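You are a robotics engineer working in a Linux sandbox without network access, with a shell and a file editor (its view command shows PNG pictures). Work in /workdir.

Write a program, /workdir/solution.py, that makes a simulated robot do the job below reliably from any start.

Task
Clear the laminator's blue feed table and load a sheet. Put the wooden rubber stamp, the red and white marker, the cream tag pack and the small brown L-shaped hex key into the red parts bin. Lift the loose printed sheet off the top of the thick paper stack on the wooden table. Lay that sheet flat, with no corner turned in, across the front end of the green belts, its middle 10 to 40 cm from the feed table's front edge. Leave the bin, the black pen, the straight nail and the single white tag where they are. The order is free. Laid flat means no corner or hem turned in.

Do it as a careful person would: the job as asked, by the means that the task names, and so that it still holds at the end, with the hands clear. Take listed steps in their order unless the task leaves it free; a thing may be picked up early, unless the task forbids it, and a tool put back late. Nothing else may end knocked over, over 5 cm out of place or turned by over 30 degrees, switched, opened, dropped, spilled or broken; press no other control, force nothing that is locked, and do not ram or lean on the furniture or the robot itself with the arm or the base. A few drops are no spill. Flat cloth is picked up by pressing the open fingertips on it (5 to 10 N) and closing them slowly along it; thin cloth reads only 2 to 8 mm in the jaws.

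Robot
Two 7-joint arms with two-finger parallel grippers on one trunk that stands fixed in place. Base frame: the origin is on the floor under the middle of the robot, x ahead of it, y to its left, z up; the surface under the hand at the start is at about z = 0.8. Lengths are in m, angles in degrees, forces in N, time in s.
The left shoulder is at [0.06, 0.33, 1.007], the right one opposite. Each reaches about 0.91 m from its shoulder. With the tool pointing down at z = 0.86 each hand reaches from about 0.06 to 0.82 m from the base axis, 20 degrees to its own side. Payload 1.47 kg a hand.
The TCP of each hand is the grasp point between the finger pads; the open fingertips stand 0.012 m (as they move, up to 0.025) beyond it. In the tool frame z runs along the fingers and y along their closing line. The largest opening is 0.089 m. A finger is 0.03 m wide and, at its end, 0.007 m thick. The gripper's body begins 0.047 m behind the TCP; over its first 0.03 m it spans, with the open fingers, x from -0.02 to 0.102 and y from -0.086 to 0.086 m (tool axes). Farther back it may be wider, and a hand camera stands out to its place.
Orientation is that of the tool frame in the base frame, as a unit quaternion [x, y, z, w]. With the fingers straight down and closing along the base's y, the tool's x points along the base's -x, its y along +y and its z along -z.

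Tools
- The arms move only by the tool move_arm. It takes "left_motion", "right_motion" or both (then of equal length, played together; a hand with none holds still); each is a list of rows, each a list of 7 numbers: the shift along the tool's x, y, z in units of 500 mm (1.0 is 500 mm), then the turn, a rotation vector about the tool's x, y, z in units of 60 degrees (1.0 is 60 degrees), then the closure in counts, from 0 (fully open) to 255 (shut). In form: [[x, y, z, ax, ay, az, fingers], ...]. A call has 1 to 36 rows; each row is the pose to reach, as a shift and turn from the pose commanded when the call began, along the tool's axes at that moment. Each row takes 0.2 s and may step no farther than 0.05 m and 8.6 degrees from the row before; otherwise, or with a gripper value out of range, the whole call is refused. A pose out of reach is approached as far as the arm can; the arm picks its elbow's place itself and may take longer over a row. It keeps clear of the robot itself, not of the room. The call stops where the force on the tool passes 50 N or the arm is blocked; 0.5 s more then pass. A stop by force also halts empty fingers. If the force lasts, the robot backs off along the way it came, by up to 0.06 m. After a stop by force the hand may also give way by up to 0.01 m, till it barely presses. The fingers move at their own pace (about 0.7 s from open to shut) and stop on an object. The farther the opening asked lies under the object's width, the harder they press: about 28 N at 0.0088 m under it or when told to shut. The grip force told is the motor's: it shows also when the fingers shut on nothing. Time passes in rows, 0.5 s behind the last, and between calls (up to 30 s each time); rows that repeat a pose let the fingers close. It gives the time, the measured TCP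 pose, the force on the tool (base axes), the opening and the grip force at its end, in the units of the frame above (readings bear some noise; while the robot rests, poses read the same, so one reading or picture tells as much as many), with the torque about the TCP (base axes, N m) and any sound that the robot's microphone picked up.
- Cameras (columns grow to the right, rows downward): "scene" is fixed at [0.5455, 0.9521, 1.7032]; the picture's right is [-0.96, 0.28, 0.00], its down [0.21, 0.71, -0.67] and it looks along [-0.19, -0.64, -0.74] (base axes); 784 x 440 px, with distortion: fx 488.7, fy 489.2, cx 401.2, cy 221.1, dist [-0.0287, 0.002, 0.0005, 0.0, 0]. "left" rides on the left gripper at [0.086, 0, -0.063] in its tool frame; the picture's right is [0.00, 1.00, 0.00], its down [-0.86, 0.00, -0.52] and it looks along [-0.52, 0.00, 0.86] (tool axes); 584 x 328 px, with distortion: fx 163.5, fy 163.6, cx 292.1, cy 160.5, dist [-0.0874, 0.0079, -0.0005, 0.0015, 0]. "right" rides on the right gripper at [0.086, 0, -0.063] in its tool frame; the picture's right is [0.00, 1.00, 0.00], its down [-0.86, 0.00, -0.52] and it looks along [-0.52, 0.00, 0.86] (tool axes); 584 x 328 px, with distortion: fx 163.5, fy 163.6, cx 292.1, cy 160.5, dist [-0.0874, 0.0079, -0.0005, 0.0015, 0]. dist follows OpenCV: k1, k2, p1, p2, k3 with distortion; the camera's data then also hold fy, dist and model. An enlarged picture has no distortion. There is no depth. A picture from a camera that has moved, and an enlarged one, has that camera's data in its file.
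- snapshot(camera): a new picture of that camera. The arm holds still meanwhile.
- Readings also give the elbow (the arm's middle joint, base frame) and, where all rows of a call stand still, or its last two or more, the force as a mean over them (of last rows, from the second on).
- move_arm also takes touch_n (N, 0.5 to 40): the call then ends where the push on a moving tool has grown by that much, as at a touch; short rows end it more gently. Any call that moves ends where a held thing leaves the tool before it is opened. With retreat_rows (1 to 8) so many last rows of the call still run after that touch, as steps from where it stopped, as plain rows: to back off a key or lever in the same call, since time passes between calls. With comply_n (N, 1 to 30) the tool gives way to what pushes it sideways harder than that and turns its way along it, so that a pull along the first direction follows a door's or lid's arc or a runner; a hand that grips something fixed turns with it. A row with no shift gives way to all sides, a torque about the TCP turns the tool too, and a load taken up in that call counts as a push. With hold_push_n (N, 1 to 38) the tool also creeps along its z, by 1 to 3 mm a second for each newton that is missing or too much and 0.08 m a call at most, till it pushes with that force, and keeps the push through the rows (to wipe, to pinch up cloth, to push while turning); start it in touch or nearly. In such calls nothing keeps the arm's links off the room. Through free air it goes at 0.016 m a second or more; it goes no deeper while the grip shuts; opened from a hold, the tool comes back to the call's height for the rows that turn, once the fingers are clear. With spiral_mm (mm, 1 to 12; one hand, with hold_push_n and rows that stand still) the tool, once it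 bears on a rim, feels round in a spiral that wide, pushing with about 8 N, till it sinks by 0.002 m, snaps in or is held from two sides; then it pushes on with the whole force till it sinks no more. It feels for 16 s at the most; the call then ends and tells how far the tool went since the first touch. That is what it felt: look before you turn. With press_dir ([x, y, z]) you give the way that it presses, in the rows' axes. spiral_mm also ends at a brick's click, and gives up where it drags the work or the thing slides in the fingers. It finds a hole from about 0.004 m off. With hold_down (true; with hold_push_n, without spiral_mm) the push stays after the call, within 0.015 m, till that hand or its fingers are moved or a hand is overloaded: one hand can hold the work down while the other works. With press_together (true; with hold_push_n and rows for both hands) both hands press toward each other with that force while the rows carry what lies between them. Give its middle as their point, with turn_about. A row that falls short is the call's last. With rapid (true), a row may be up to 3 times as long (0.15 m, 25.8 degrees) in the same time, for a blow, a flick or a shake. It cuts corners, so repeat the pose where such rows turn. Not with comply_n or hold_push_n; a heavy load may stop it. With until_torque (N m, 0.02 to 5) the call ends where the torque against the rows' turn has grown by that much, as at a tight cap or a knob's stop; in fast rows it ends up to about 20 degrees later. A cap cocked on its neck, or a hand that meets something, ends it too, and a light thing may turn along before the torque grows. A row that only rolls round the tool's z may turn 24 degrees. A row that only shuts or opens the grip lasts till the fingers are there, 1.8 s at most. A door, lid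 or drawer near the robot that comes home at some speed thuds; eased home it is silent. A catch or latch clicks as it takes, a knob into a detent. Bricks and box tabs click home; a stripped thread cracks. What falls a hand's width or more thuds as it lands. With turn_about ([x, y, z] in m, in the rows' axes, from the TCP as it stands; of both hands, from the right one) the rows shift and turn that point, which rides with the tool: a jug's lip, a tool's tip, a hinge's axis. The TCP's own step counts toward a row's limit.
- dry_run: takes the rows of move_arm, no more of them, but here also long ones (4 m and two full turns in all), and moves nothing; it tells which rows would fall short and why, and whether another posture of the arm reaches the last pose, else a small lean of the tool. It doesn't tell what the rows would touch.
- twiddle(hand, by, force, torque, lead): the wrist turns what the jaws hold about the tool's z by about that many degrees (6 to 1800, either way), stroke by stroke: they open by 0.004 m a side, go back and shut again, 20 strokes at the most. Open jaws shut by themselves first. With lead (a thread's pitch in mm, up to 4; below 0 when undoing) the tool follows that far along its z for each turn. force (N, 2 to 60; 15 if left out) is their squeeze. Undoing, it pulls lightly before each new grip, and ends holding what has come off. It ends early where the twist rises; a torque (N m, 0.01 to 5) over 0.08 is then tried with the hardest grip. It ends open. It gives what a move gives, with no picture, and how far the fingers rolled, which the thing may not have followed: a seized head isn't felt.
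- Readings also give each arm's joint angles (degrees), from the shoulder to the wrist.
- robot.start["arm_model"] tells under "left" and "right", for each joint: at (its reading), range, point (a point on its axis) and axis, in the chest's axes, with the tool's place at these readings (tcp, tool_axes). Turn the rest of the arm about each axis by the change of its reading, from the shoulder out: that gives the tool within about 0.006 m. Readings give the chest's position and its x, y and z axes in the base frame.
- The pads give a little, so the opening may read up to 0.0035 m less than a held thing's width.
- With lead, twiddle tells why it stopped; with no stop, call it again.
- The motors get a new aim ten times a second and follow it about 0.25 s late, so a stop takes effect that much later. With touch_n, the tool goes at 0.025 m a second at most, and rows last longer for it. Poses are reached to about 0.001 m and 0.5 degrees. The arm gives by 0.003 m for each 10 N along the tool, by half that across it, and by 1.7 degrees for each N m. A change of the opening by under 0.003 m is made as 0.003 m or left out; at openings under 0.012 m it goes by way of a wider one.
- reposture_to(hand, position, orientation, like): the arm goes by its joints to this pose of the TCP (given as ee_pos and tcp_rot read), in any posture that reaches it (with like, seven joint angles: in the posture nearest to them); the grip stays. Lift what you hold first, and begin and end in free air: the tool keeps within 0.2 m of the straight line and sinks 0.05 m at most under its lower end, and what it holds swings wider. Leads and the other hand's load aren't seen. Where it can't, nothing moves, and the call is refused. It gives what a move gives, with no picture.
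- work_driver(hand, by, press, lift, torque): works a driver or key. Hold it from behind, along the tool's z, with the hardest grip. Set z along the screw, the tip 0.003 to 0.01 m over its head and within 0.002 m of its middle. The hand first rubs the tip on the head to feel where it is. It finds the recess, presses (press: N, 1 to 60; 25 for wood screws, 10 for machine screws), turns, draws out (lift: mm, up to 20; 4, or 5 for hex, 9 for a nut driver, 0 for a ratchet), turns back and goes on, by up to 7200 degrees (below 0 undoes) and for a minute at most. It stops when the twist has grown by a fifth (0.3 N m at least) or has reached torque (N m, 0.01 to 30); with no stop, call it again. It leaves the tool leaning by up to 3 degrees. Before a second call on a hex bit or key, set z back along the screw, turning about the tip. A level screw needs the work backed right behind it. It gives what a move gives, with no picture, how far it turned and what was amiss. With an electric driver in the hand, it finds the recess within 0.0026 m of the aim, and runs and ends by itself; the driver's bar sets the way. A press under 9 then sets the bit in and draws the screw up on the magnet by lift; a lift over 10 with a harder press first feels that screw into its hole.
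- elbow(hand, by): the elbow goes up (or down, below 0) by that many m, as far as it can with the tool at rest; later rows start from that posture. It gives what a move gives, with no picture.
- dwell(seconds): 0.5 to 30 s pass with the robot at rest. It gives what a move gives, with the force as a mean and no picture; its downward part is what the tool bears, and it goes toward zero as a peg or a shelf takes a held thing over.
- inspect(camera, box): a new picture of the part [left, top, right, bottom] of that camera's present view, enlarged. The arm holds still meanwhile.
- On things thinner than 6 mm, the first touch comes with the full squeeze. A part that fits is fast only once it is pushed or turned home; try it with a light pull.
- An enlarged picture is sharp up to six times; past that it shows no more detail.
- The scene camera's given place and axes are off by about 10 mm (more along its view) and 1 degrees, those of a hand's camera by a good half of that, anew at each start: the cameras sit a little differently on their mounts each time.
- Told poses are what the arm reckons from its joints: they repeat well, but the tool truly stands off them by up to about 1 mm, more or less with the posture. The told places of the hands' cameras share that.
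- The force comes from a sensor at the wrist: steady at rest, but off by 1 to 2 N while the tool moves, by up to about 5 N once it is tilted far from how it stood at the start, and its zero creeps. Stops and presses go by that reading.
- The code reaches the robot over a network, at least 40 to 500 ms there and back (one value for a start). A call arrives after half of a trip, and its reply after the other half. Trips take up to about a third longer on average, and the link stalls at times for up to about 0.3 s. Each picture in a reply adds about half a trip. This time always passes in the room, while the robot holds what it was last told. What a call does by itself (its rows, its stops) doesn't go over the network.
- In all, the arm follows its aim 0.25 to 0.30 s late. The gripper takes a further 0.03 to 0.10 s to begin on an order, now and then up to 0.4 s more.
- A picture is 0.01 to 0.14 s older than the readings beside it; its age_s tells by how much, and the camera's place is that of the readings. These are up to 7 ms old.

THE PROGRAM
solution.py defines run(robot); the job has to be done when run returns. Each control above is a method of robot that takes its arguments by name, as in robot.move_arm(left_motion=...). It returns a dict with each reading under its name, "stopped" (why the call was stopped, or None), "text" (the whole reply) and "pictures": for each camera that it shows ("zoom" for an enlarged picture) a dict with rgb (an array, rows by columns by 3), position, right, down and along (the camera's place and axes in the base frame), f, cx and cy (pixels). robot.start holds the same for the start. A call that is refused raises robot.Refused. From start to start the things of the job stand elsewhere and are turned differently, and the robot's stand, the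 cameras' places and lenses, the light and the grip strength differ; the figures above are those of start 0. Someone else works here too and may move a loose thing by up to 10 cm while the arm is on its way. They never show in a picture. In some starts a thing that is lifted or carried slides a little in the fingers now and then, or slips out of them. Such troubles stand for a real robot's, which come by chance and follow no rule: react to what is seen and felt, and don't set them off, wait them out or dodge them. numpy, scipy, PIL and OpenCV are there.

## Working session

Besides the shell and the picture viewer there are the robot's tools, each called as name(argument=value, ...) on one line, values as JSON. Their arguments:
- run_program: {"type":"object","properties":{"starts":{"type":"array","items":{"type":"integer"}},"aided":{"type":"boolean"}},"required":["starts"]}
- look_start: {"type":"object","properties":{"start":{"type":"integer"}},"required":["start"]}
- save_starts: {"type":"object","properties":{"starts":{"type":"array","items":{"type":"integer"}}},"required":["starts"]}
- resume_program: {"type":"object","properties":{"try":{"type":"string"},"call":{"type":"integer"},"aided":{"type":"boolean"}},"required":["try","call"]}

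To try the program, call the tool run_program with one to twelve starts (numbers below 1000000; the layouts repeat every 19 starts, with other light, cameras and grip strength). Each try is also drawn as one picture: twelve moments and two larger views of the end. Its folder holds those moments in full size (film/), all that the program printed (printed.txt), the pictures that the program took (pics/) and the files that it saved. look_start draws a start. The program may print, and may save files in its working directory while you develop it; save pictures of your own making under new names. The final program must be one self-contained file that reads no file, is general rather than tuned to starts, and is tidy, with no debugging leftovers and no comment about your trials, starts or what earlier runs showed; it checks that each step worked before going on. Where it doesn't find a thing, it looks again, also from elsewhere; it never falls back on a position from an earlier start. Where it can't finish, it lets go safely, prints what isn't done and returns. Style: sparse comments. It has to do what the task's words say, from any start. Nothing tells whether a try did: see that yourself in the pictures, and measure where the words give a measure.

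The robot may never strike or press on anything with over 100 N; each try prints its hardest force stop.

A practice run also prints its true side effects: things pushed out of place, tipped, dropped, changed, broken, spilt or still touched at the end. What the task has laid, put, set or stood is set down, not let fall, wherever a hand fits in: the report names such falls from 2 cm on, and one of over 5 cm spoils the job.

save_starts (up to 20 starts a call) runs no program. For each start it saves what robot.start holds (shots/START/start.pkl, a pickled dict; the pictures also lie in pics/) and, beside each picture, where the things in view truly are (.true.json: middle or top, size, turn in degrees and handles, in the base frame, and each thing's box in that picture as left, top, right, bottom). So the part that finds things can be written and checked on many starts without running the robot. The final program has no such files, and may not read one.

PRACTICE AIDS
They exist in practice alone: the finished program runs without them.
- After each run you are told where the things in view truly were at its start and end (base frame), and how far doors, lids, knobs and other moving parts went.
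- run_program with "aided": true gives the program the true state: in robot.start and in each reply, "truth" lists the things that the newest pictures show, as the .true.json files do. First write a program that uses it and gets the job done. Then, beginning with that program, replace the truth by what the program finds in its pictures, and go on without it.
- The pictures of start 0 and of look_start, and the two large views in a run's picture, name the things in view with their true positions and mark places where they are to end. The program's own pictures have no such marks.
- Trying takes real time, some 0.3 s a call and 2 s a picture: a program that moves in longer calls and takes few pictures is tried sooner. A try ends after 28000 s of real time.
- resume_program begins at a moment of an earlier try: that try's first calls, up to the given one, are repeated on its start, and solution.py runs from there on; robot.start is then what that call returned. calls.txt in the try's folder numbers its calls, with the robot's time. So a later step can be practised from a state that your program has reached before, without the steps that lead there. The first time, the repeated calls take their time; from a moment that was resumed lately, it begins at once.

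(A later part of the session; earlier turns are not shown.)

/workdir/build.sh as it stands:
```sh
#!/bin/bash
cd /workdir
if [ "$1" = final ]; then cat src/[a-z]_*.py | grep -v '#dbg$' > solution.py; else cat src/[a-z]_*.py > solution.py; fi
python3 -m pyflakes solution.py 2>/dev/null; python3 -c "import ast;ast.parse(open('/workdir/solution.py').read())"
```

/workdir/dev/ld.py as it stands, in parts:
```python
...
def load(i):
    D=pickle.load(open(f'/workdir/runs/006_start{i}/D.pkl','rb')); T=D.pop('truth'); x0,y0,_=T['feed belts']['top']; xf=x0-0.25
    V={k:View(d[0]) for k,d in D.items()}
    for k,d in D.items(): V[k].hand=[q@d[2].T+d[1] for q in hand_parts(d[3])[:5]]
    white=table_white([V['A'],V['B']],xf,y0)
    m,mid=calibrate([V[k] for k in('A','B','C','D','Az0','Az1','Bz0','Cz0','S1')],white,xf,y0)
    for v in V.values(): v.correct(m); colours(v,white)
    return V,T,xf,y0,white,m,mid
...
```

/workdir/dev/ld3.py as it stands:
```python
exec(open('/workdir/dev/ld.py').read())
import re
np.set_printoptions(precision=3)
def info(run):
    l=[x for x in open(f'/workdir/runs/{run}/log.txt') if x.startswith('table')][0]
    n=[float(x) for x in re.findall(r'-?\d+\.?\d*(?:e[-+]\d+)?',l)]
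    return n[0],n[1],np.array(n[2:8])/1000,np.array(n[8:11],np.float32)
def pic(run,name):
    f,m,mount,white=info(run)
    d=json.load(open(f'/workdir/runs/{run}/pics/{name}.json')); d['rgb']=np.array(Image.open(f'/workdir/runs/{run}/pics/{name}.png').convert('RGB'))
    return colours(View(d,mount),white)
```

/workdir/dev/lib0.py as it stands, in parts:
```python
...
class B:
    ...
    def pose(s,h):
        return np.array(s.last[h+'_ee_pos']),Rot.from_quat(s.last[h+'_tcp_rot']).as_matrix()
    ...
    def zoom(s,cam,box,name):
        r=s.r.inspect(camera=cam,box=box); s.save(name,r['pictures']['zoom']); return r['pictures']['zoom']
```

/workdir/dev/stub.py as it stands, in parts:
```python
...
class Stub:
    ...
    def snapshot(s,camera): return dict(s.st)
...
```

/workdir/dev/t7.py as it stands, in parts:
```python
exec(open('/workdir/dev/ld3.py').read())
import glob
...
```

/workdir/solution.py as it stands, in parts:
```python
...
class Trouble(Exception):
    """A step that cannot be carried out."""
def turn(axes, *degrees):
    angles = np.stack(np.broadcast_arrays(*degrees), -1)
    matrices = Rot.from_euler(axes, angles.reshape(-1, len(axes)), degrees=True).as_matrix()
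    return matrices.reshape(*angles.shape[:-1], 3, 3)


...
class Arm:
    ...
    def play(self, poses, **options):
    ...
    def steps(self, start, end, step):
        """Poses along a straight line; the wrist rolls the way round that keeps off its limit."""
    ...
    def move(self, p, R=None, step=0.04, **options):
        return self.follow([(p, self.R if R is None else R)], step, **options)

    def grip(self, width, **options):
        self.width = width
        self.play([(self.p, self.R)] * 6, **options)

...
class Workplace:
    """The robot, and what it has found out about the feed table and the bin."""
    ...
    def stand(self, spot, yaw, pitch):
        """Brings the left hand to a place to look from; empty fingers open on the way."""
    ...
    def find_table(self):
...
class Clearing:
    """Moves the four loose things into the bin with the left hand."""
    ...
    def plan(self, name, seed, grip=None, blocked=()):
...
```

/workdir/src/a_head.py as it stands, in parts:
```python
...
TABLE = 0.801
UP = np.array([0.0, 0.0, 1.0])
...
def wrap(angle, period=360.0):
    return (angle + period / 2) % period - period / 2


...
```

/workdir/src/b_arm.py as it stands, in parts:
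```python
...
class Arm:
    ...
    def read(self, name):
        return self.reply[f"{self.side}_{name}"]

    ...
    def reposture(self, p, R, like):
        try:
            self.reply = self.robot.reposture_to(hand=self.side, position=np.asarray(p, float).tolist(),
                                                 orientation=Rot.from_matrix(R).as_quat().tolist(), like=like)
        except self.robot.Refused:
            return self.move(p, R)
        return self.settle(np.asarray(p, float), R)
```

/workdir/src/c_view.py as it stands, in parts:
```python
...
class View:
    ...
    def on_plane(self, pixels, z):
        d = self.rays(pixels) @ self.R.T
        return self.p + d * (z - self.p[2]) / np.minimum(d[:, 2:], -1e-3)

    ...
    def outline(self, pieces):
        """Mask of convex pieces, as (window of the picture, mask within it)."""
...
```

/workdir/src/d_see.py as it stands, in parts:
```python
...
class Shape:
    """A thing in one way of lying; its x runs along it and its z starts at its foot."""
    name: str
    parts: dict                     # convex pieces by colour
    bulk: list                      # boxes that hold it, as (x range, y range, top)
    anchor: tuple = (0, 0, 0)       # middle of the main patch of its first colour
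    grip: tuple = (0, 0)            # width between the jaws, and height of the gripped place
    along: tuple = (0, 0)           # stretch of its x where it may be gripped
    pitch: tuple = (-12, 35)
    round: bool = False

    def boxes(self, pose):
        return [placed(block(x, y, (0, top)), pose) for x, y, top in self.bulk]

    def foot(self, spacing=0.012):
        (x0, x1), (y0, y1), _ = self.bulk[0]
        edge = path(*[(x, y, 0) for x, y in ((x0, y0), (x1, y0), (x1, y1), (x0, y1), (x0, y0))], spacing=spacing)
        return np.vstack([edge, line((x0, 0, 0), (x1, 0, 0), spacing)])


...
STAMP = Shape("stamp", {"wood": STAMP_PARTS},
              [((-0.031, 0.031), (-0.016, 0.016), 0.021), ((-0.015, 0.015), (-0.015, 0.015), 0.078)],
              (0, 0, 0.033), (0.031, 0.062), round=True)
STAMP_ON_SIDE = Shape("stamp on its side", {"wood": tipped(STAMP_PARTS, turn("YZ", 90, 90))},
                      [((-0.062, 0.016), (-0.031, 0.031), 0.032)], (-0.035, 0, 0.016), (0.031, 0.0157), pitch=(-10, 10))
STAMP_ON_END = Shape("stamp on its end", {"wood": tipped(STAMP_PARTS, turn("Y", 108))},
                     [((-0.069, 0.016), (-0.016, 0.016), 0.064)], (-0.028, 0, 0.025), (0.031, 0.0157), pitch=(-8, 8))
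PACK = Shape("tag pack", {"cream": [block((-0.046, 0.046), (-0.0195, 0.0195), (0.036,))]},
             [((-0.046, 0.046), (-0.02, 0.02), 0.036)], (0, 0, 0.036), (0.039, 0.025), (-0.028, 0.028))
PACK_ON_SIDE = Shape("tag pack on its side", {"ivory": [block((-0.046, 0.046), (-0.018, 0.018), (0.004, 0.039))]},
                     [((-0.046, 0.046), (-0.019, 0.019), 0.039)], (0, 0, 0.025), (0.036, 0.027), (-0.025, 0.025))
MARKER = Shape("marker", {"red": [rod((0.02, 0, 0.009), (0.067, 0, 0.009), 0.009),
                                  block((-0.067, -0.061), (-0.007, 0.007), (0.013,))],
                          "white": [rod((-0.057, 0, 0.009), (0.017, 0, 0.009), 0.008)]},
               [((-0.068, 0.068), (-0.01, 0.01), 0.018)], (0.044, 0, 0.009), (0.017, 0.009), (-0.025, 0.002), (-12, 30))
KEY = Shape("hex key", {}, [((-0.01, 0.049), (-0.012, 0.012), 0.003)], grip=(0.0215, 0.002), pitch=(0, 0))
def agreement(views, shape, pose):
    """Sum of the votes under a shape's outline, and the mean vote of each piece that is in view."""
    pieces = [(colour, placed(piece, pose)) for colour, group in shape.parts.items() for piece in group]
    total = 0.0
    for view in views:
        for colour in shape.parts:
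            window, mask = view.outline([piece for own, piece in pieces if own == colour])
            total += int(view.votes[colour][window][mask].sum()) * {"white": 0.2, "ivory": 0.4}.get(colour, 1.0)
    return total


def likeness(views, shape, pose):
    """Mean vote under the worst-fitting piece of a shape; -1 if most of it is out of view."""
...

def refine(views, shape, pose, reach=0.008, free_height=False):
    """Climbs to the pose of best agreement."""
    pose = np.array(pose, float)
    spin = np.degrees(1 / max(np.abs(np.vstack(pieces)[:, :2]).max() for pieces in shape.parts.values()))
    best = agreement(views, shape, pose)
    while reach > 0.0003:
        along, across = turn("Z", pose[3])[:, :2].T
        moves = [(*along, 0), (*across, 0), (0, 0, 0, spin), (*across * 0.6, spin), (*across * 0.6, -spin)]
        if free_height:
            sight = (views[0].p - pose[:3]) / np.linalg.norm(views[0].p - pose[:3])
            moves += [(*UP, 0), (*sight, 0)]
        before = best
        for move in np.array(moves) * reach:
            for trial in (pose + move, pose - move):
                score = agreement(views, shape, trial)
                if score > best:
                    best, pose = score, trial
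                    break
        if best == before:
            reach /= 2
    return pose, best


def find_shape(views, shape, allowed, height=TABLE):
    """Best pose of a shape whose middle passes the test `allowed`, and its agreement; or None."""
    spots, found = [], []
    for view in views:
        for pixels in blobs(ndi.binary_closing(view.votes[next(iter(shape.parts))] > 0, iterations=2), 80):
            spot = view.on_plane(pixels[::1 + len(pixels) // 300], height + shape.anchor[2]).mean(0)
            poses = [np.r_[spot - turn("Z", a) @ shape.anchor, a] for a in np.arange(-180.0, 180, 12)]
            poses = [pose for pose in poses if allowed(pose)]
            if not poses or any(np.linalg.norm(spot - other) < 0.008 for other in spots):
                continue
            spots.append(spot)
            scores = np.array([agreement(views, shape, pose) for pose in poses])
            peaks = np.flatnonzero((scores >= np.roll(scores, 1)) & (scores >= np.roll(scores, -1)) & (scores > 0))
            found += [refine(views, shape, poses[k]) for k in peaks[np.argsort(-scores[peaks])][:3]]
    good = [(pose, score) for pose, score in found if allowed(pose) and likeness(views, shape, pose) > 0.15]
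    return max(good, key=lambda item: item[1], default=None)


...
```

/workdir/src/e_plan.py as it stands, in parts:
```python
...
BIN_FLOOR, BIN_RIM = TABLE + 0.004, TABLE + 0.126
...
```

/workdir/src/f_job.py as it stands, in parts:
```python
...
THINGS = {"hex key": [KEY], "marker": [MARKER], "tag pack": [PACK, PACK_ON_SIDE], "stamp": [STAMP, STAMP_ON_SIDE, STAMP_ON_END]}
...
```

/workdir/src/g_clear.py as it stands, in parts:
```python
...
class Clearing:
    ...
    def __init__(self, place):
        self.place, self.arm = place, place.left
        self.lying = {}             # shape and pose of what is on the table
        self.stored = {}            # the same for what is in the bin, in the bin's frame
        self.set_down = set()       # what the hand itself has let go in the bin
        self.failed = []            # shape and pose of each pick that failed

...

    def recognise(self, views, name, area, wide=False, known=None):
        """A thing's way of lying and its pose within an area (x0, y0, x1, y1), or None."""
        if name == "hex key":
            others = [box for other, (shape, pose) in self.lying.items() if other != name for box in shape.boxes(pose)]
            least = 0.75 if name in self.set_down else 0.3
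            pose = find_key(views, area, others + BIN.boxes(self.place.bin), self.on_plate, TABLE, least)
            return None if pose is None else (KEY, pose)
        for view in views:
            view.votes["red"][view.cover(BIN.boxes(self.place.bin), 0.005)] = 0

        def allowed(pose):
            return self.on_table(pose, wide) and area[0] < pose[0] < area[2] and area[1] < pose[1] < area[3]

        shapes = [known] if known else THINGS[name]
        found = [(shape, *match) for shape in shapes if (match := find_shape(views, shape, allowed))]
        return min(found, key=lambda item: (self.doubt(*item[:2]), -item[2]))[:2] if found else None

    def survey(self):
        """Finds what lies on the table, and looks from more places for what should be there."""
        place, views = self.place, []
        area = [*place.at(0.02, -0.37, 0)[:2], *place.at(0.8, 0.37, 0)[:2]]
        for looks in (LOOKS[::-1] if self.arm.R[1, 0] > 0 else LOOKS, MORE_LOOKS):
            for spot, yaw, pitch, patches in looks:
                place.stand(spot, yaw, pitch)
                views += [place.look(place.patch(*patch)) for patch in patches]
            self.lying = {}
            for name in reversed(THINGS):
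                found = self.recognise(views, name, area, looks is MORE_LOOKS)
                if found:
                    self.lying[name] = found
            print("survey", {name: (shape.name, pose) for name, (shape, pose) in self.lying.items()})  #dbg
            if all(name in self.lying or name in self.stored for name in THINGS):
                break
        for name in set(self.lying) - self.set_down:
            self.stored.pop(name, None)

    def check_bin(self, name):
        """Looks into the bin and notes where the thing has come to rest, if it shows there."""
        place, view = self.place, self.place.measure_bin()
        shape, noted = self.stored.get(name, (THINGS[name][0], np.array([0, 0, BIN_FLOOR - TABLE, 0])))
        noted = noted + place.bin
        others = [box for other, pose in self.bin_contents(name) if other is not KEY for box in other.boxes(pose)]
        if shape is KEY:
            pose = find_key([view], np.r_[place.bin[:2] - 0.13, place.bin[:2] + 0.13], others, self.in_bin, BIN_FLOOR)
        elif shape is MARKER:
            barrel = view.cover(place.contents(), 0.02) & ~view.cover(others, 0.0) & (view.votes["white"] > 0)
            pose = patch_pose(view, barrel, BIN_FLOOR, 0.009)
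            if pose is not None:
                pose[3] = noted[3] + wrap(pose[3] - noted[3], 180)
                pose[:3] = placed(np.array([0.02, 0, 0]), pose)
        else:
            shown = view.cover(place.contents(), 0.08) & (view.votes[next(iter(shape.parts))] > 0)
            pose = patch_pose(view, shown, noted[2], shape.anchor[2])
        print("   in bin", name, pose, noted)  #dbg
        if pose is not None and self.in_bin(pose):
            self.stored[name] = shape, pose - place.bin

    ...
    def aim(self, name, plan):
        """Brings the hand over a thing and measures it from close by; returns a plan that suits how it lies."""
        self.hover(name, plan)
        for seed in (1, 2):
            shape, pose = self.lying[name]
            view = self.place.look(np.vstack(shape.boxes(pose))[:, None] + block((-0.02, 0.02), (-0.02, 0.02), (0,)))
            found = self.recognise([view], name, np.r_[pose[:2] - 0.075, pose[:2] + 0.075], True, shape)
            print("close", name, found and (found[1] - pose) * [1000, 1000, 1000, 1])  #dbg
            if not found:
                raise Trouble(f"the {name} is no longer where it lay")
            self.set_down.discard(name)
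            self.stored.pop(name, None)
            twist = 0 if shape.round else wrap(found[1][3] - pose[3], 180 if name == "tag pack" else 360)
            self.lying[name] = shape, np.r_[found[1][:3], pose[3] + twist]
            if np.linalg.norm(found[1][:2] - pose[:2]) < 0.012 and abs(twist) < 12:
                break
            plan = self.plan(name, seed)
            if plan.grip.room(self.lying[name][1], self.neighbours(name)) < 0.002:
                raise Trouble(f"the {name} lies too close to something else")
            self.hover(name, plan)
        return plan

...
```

View /workdir/m.png

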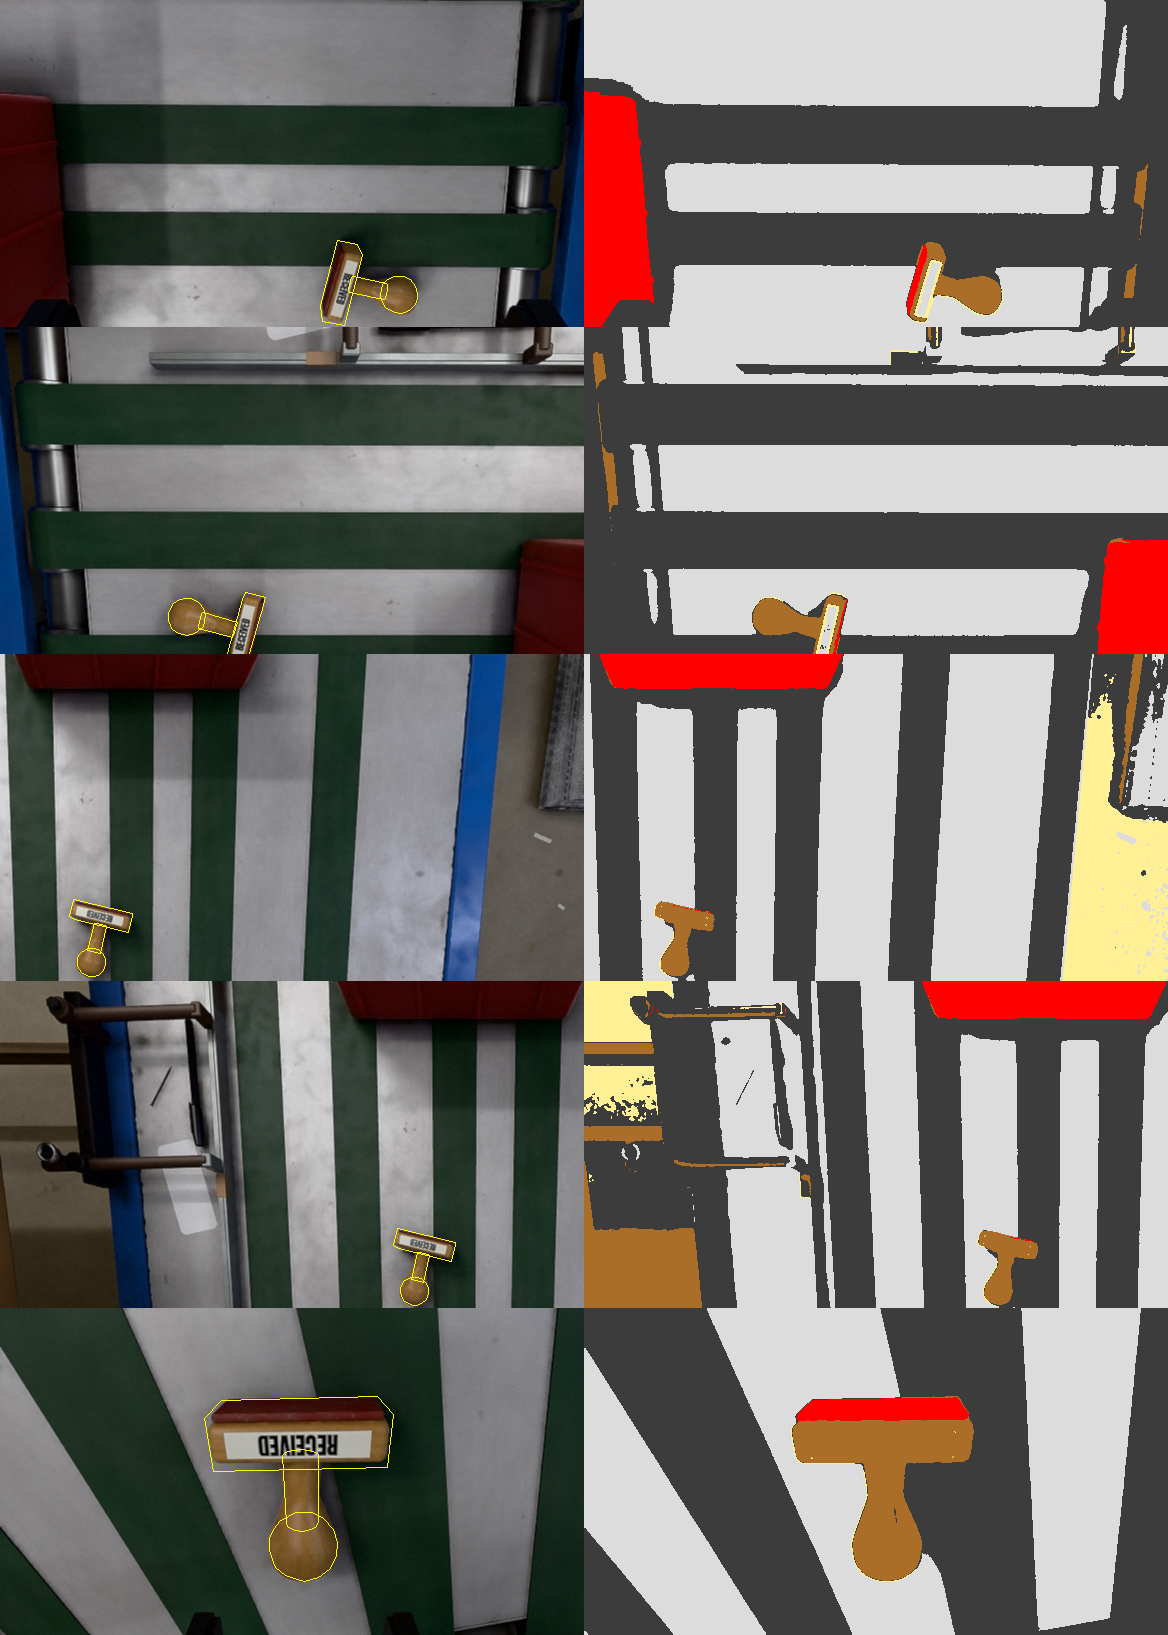

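```bash
cd /workdir && cat > dev/t8.py <<'EOF'
exec(open('/workdir/dev/ld3.py').read())
import glob,sys
from multiprocessing import Pool
def job(d):
    run=d.split('/')[-1]; out=[]
    L=[l for l in open(d+'/log.txt')]
    kinds=[];last=None
    for l in L:
        if l.startswith('plan'): last=l[5:l.index('[')].strip()
        if l.startswith('close'): kinds.append((l[6:].split('[')[0].replace('None','').strip(),last))
    names=[n.split('/')[-1][:-5] for n in sorted(glob.glob(d+'/pics/*zoom.json')) if json.load(open(n))['position'][2]<1.04]
    if len(names)!=len(kinds): return [f'{run} mismatch {len(names)} {len(kinds)}']
    for n,(k,last) in zip(names,kinds):
        shapes={'stamp':[STAMP,STAMP_ON_SIDE,STAMP_ON_END],'tag pack':[PACK,PACK_ON_SIDE],'marker':[MARKER]}.get(k)
        if not shapes: continue
        v=pic(run,n); c=v.on_plane([[v.w/2,v.h/2]],TABLE+0.02)[0]
        r=[]
        for s in shapes:
            f=find_shape([v],s,lambda p:np.linalg.norm(p[:2]-c[:2])<0.1)
            r.append(f and (round(f[1]),round(likeness([v],s,f[0]),2)))
        out.append(f'{last[:16]:16} {run[4:]} {n[:3]} {r}')
    return out
with Pool(8) as p: R=sum(p.map(job,sorted(glob.glob('/workdir/runs/017_*')+glob.glob('/workdir/runs/020_*')+glob.glob('/workdir/runs/026_*'))),[])
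print('\n'.join(sorted(R)).replace('np.float64','').replace('start',''))
EOF
nproc; time python3 dev/t8.py
```

```text
2
020_126 mismatch 3 4
020_127 mismatch 3 4
020_128 mismatch 3 4
026_122 mismatch 3 4
026_135 mismatch 3 4
026_145 mismatch 3 4
026_147 mismatch 3 4
marker           100 061 [(4604, (0.5))]
marker           103 061 [(2375, (0.42))]
marker           104 061 [(4784, (0.51))]
marker           104 083 [(4450, (0.47))]
marker           106 063 [(2257, (0.39))]
marker           106 084 [(2317, (0.41))]
marker           107 062 [(2535, (0.51))]
marker           107 079 [(4064, (0.57))]
marker           109 079 [(3848, (0.5))]
marker           110 063 [(4457, (0.46))]
marker           110 086 [(4272, (0.58))]
marker           111 061 [(5126, (0.47))]
marker           112 062 [(2373, (0.45))]
marker           114 061 [(4334, (0.52))]
marker           115 063 [(2579, (0.61))]
marker           116 088 [(4062, (0.57))]
marker           117 062 [(4110, (0.53))]
marker           118 063 [(2870, (0.67))]
marker           119 061 [(4833, (0.35))]
marker           120 063 [(4520, (0.49))]
marker           121 063 [(4378, (0.63))]
marker           123 061 [(5008, (0.6))]
marker           131 063 [(2229, (0.38))]
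marker           133 060 [(4489, (0.58))]
marker           134 064 [(2559, (0.59))]
marker           137 065 [(3938, (0.93))]
marker           137 081 [(4033, (0.93))]
marker           137 094 [(2781, (0.62))]
marker           138 060 [(4342, (0.44))]
marker           140 063 [(4384, (0.6))]
marker           146 061 [(3299, (0.78))]
marker           150 062 [(2491, (0.52))]
marker           97 061 [(4054, (0.61))]
marker           97 082 [(3890, (0.56))]
marker           98 062 [(2587, (0.5))]
marker           99 061 [(2780, (0.62))]
stamp            100 116 [(15839, (0.83)), (7926, (0.35)), (10110, (0.45))]
stamp            103 119 [(10142, (0.84)), None, None]
stamp            104 137 [(17440, (0.84)), None, None]
stamp            104 157 [(4301, (0.21)), (13219, (0.74)), (10679, (0.53))]
stamp            104 169 [(4034, (0.15)), (13376, (0.75)), (10259, (0.47))]
stamp            104 186 [None, (13542, (0.75)), (10539, (0.49))]
stamp            104 204 [(4717, (0.26)), (13628, (0.75)), (11356, (0.56))]
stamp            104 216 [(4527, (0.28)), (13410, (0.74)), (10798, (0.54))]
stamp            104 228 [None, (14365, (0.77)), (10201, (0.38))]
stamp            104 244 [(4308, (0.26)), (13379, (0.74)), (10607, (0.5))]
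stamp            104 256 [None, (13298, (0.74)), (10123, (0.44))]
stamp            106 137 [(13068, (0.87)), None, None]
stamp            107 132 [(16061, (0.73)), None, (9770, (0.49))]
stamp            109 132 [(14939, (0.74)), None, None]
stamp            110 139 [(13333, (0.86)), None, None]
stamp            111 117 [(9034, (0.7)), None, (6166, (0.34))]
stamp            112 136 [(12448, (0.76)), None, None]
stamp            114 158 [(10820, (0.8)), None, None]
stamp            115 118 [(16354, (0.83)), None, None]
stamp            116 140 [(10716, (0.84)), None, None]
stamp            117 118 [(13818, (0.85)), None, None]
stamp            118 118 [(11310, (0.88)), None, None]
stamp            119 090 [(17478, (0.84)), None, None]
stamp            120 118 [(14071, (0.9)), None, (11245, (0.37))]
stamp            121 118 [(12831, (0.71)), None, None]
stamp            123 117 [(21147, (0.79)), None, None]
stamp            131 120 [(9358, (0.8)), None, None]
stamp            133 115 [(13483, (0.85)), None, None]
stamp            134 119 [(13468, (0.88)), None, (11560, (0.45))]
stamp            137 147 [(15988, (0.81)), None, None]
stamp            138 135 [(14065, (0.8)), None, (8562, (0.25))]
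stamp            140 118 [(14197, (0.8)), None, None]
stamp            146 115 [(10892, (0.81)), None, None]
stamp            150 139 [(13477, (0.87)), None, None]
stamp            97 136 [(13567, (0.73)), None, None]
stamp            98 119 [(12192, (0.89)), None, None]
stamp            99 116 [(16335, (0.79)), None, None]
stamp on its sid 138 163 [None, (11437, (0.66)), (4240, (0.22))]
tag pack         100 090 [(15902, (0.78)), (7155, (0.84))]
tag pack         103 093 [(17589, (0.8)), (6350, (0.7))]
tag pack         104 111 [(18533, (0.8)), (7848, (0.83))]
tag pack         106 112 [(17168, (0.75)), (7490, (0.79))]
tag pack         107 106 [(15004, (0.79)), (6254, (0.81))]
tag pack         109 106 [(15109, (0.75)), (6314, (0.77))]
tag pack         110 113 [(17850, (0.79)), (7701, (0.82))]
tag pack         111 090 [(18852, (0.79)), (7740, (0.81))]
tag pack         112 102 [(16838, (0.81)), (7388, (0.84))]
tag pack         114 090 [(16578, (0.78)), (5915, (0.68))]
tag pack         114 112 [(16757, (0.76)), (5734, (0.63))]
tag pack         114 131 [(15731, (0.77)), (6828, (0.82))]
tag pack         115 091 [(16058, (0.78)), (7263, (0.79))]
tag pack         116 115 [(17408, (0.82)), (6388, (0.74))]
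tag pack         117 091 [(18667, (0.8)), (7690, (0.82))]
tag pack         118 092 [(13020, (0.74)), (5061, (0.75))]
tag pack         119 131 [(16357, (0.74)), (7803, (0.79))]
tag pack         119 150 [(16402, (0.73)), (7566, (0.78))]
tag pack         120 092 [(17931, (0.82)), (6368, (0.7))]
tag pack         121 092 [(16809, (0.82)), (6407, (0.82))]
tag pack         123 090 [(17949, (0.76)), (7543, (0.8))]
tag pack         131 093 [(15999, (0.78)), (7089, (0.81))]
tag pack         133 089 [(17385, (0.82)), (6257, (0.71))]
tag pack         134 092 [(15244, (0.74)), (7063, (0.77))]
tag pack         137 122 [(14596, (0.8)), (5620, (0.81))]
tag pack         138 089 [(15224, (0.79)), (6838, (0.81))]
tag pack         138 109 [(15345, (0.79)), (6934, (0.81))]
tag pack         140 092 [(15148, (0.74)), (5838, (0.74))]
tag pack         146 089 [(15911, (0.82)), (6156, (0.82))]
tag pack         150 092 [(15533, (0.75)), (6917, (0.78))]
tag pack         150 113 [(16480, (0.75)), (7242, (0.79))]
tag pack         97 109 [(16836, (0.8)), (7222, (0.82))]
tag pack         98 093 [(18021, (0.78)), (7700, (0.82))]
tag pack         99 090 [(15140, (0.83)), (5820, (0.83))]
real	0m10.029s
user	0m17.755s
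sys	0m0.490s
```

```bash
cd /workdir && for d in runs/017_* runs/020_* runs/026_*; do echo -n "$(basename $d | sed 's/_start/ /'): "; awk '/key quality/{q=$3"("$4")"; next} q!=""{t=($1=="survey")?"S":(($1=="close")?"C":"B"); printf "%s%s ", t, q; q=""}' $d/log.txt | sed 's/(1)//g; s/(-1)//g'; echo; done
```

```text
017 100: S1.0 C1.0 B0.83 S0.08 S0.08 S0.08 S0.05 
017 103: S0.85 C0.91 B0.85 S0.01 S0.03 S0.02 S0.02 
017 104: S0.93 C0.98 B0.88 S0.09 S0.06 S0.02 S0.04 S0.65 S0.69 S0.65 S0.63 S0.62 S0.65 S0.63 S0.61 S0.67 C0.79 B0.69 S0.63 C0.83 B0.77 S0.05 S0.05 
017 106: S0.89 C0.94 B0.97 S0.08 S0.02 S0.02 S0.02 S0.03 
017 107: S0.96 C1.0 B0.85 S0.16 S0.06 S0.15(0) S0.07(0) S0.02 
017 109: S1.0 C1.0 B0.25 S0.99 C0.99 B0.2 S1.0 C1.0 B0.21 S1.0 S1.0 S1.0 S0.99 C1.0 B0.65 S1.0 C0.99 B0.68 S1.0 C1.0 B0.71 S1.0 C1.0 B0.72 S1.0 C0.99 B0.71 S1.0 C1.0 B0.74 S1.0 
017 110: S0.96 C0.97 B0.83 S0.06 S0.1 S0.06 S0.03 S0.1(0) 
017 111: S0.91 C0.98 B0.83 S0.03 S0.02 S0.02 S0.02 
017 112: S0.93 C1.0 B0.95 S0.31 S0.25 S0.5 S0.02 S0.31 S0.04 S0.04 
017 97: S0.6(0) C0.93 B0.86 S0.05 S0.06 S0.07 S0.02 S0.02 
017 98: S0.98 C1.0 B0.92 S0.02 S0.06 S0.02 S0.04 
017 99: S0.89 C1.0 B0.88 S0.11 S0.1 S0.12 S0.1 
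020 114: S1.0 C1.0 B0.93 S0.07 S0.03 S0.05 S0.16(0) S0.03 S0.03 
020 115: S0.79 C1.0 B0.97 S0.05 S0.06 S0.05 S0.06 
020 116: S0.6(0) C0.96 B0.34 S0.6(0) C0.96 B0.48 S0.6(0) C1.0 B0.95 S0.14 S0.2 S0.02 S0.03 
020 117: S0.91 C1.0 B0.9 S0.05 S0.02 S0.02 S0.02 
020 118: S1.0 C1.0 B0.96 S0.08 S0.11(0) S0.18 S0.06(0) 
020 119: S1.0 C1.0 B0.99 S0.24(0) S0.27(0) S0.25(0) S0.35(0) S0.31(0) S0.26(0) 
020 120: S0.95 C1.0 B0.94 S0.02 S0.02 S0.02 S0.02 
020 121: S0.6(0) C1.0 B0.84 S0.1 S0.11 S0.06 S0.01 
020 126: S0.97 C1.0 B0.94 S0.11 S0.13 S0.07 S0.07 
020 127: S1.0 C1.0 B0.96 S0.18 S0.17 S0.06 S0.05 
020 128: S0.94 C1.0 B1.0 S0.07 S0.07 S0.02 S0.02 
020 131: S0.98 C1.0 B0.92 S0.36 S0.22 S0.09 S0.06 
026 122: S0.97 C1.0 B0.98 S0.1(0) S0.11(0) S0.1(0) S0.16(0) 
026 123: S0.96 C1.0 B0.96 S0.12(0) S0.03 S0.02 S0.03 
026 133: S0.91 C1.0 B0.84 S0.08 S0.07 S0.07(0) S0.07 
026 134: S0.8 C1.0 B0.97 S0.05 S0.05 S0.03 S0.03 
026 135: S0.53(0) C0.87 B1.0 S0.16 S0.13 S0.02 S0.02 
026 137: S1.0 C1.0 B0.91 S0.09 S0.11 S0.1 S0.1 S0.11 S0.02 
026 138: S1.0 C1.0 B0.93 S0.1(0) S0.06 S0.07 S0.02 S0.74 S0.02 S0.02 
026 140: S0.75 C1.0 B0.96 S0.12 S0.13(0) S0.11 S0.03 
026 145: S0.96 C1.0 B0.8 S0.26 S0.14 S0.02 S0.03 
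026 146: S1.0 C1.0 B0.95 S0.13 S0.17 S0.08 S0.06 
026 147: S0.92 C1.0 B1.0 S0.07 S0.07 S0.03 S0.03 
026 150: S1.0 C1.0 B0.98 S0.26 S0.22 S0.27 S0.11 S0.08 
```

```bash
cd /workdir && python3 - <<'EOF'
def sub(f,a,b,n=1):
    s=open(f).read(); assert s.count(a)==n,(f,a,s.count(a)); open(f,'w').write(s.replace(a,b))
f='src/d_see.py'
sub(f,'''    round: bool = False
''','''    round: bool = False
    least: float = 0.15             # likeness that a match must have
''')
sub(f,'''(0.017, 0.009), (-0.025, 0.002), (-12, 30))''','''(0.017, 0.009), (-0.025, 0.002), (-12, 30),
               least=-0.4)''')
sub(f,'likeness(views, shape, pose) > 0.15]','likeness(views, shape, pose) > shape.least]')
sub(f,'''    """Sum of the votes under a shape's outline, and the mean vote of each piece that is in view."""''','''    """Weighted sum of the votes under a shape's outline."""''')
sub(f,'def refine(views, shape, pose, reach=0.008, free_height=False):','def refine(views, shape, pose, reach=0.008):')
sub(f,'''        if free_height:
            sight = (views[0].p - pose[:3]) / np.linalg.norm(views[0].p - pose[:3])
            moves += [(*UP, 0), (*sight, 0)]
''','')
sub(f,'def find_shape(views, shape, allowed, height=TABLE):','def find_shape(views, shape, allowed):')
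sub(f,'height + shape.anchor[2]).mean(0)','TABLE + shape.anchor[2]).mean(0)')
f='src/g_clear.py'
sub(f,'def recognise(self, views, name, area, wide=False, known=None):','def recognise(self, views, name, area, wide):')
sub(f,'''        shapes = [known] if known else THINGS[name]
        found = [(shape, *match) for shape in shapes if''','''        found = [(shape, *match) for shape in THINGS[name] if''')
sub(f,'''            if all(name in self.lying or name in self.stored for name in THINGS):
                break
        for name in set(self.lying) - self.set_down:
            self.stored.pop(name, None)
''','''            if all(name in self.lying or name in self.set_down for name in THINGS):
                break
        for name in set(self.lying) - self.set_down:
            self.stored.pop(name, None)
        self.set_down = set(self.stored)
''')
sub(f,'''        self.set_down = set()       # what the hand itself has let go in the bin''','''        self.set_down = set()       # what was let go in the bin, or shows there and nowhere else''')
sub(f,'pose[:2] + 0.075], True, shape)','pose[:2] + 0.075], True)')
sub(f,'''            twist = 0 if shape.round else wrap(found[1][3] - pose[3], 180 if name == "tag pack" else 360)
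            self.lying[name] = shape, np.r_[found[1][:3], pose[3] + twist]
            if np.linalg.norm(found[1][:2] - pose[:2]) < 0.012 and abs(twist) < 12:
                break
''','''            twist = 0 if shape.round else wrap(found[1][3] - pose[3], 180 if name == "tag pack" else 360)
            if found[0] is shape and np.linalg.norm(found[1][:2] - pose[:2]) < 0.012 and abs(twist) < 12:
                self.lying[name] = shape, np.r_[found[1][:3], pose[3] + twist]
                break
            self.lying[name] = found
''')
sub(f,'print("close", name, found and (found[1] - pose) * [1000, 1000, 1000, 1])','print("close", name, found and (found[1] - pose) * [1000, 1000, 1000, 1], found and found[0] is not shape and found[0].name or "")')
sub(f,'self.in_bin, BIN_FLOOR)','self.in_bin, BIN_FLOOR, 0.5)')
EOF
./build.sh; python3 dev/t8.py | grep -c .; python3 dev/t8.py | grep "marker" | awk '{print $2,$3,$4,$5}' | tr '\n' ';'
```

```text
115
100 061 [(4604, (0.5))];103 061 [(2375, (0.42))];104 061 [(4784, (0.51))];104 083 [(4450, (0.47))];106 063 [(2257, (0.39))];106 084 [(2317, (0.41))];107 062 [(2535, (0.51))];107 079 [(4064, (0.57))];109 079 [(3848, (0.5))];110 063 [(4457, (0.46))];110 086 [(4272, (0.58))];111 061 [(5126, (0.47))];112 062 [(2373, (0.45))];114 061 [(4334, (0.52))];115 063 [(2579, (0.61))];116 088 [(4062, (0.57))];117 062 [(4110, (0.53))];118 063 [(2870, (0.67))];119 061 [(4833, (0.35))];120 063 [(4520, (0.49))];121 063 [(4378, (0.63))];123 061 [(5008, (0.6))];131 063 [(2229, (0.38))];133 060 [(4489, (0.58))];134 064 [(2559, (0.59))];137 065 [(4234, (0.15))];137 081 [(4251, (0.1))];137 094 [(2781, (0.62))];138 060 [(4342, (0.44))];140 063 [(4384, (0.6))];146 061 [(3299, (0.78))];150 062 [(2491, (0.52))];97 061 [(4054, (0.61))];97 082 [(3890, (0.56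))];98 062 [(2587, (0.5))];99 061 [(2780, (0.62))];
```

```bash
cd /workdir && cat > dev/e13.py <<'EOF'


def run(robot):
    import sys; sys.stdout = open("log.txt", "w", 1); np.set_printoptions(precision=4, suppress=True, linewidth=200)
    place = Workplace(robot)
    rng = np.random.default_rng(int(robot.start["pictures"]["left"]["rgb"].sum()))
    drops = dict.fromkeys(THINGS, 0)
    real = Clearing.put

    def put(self, name, plan):
        arm = self.arm
        if drops[name] < 2:
            drops[name] += 1
            p, R = plan.release
            top = p + (plan.lift + 0.005) * UP
            arm.move([*arm.p[:2], max(arm.p[2], top[2])])
            poses = arm.steps((arm.p, arm.R), (top, R), 0.03)
            far = [k for k, (q, S) in enumerate(poses) if q[0] < place.bin[0] - 0.09] or [0]
            k = int(rng.integers(0, far[-1] + 1))
            q, S = poses[k]
            arm.play(poses[:k + 1])
            arm.move(q, S @ turn("XY", *rng.normal(0, 10, 2)))
            arm.grip(arm.read("opening") + 0.012)
            arm.grip(0.0)
            raise Trouble(f"DROPPED {name} at {q}")
        real(self, name, plan)
    Clearing.put = put
    try:
        place.find_table()
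        undone = Clearing(place).run()
    except (Trouble, robot.Refused) as trouble:
        undone = [f"Stopped: {trouble}."]
    print("Not done: " + "; ".join(undone) + "." if undone else "Done.")
    place.stand((0.3, 0.0, 1.25), 0, 20)
    for cam in ("scene", "left"):
        for t in robot.snapshot(camera=cam).get("truth", []):
            if t["name"] in ("hex key", "marker pen", "rubber stamp", "outsize tag pack", "parts bin"): print("END", cam, t["name"], t["centre"])
EOF
cat src/[a-y]_*.py dev/e13.py > solution.py
```

```text
(no output)
```

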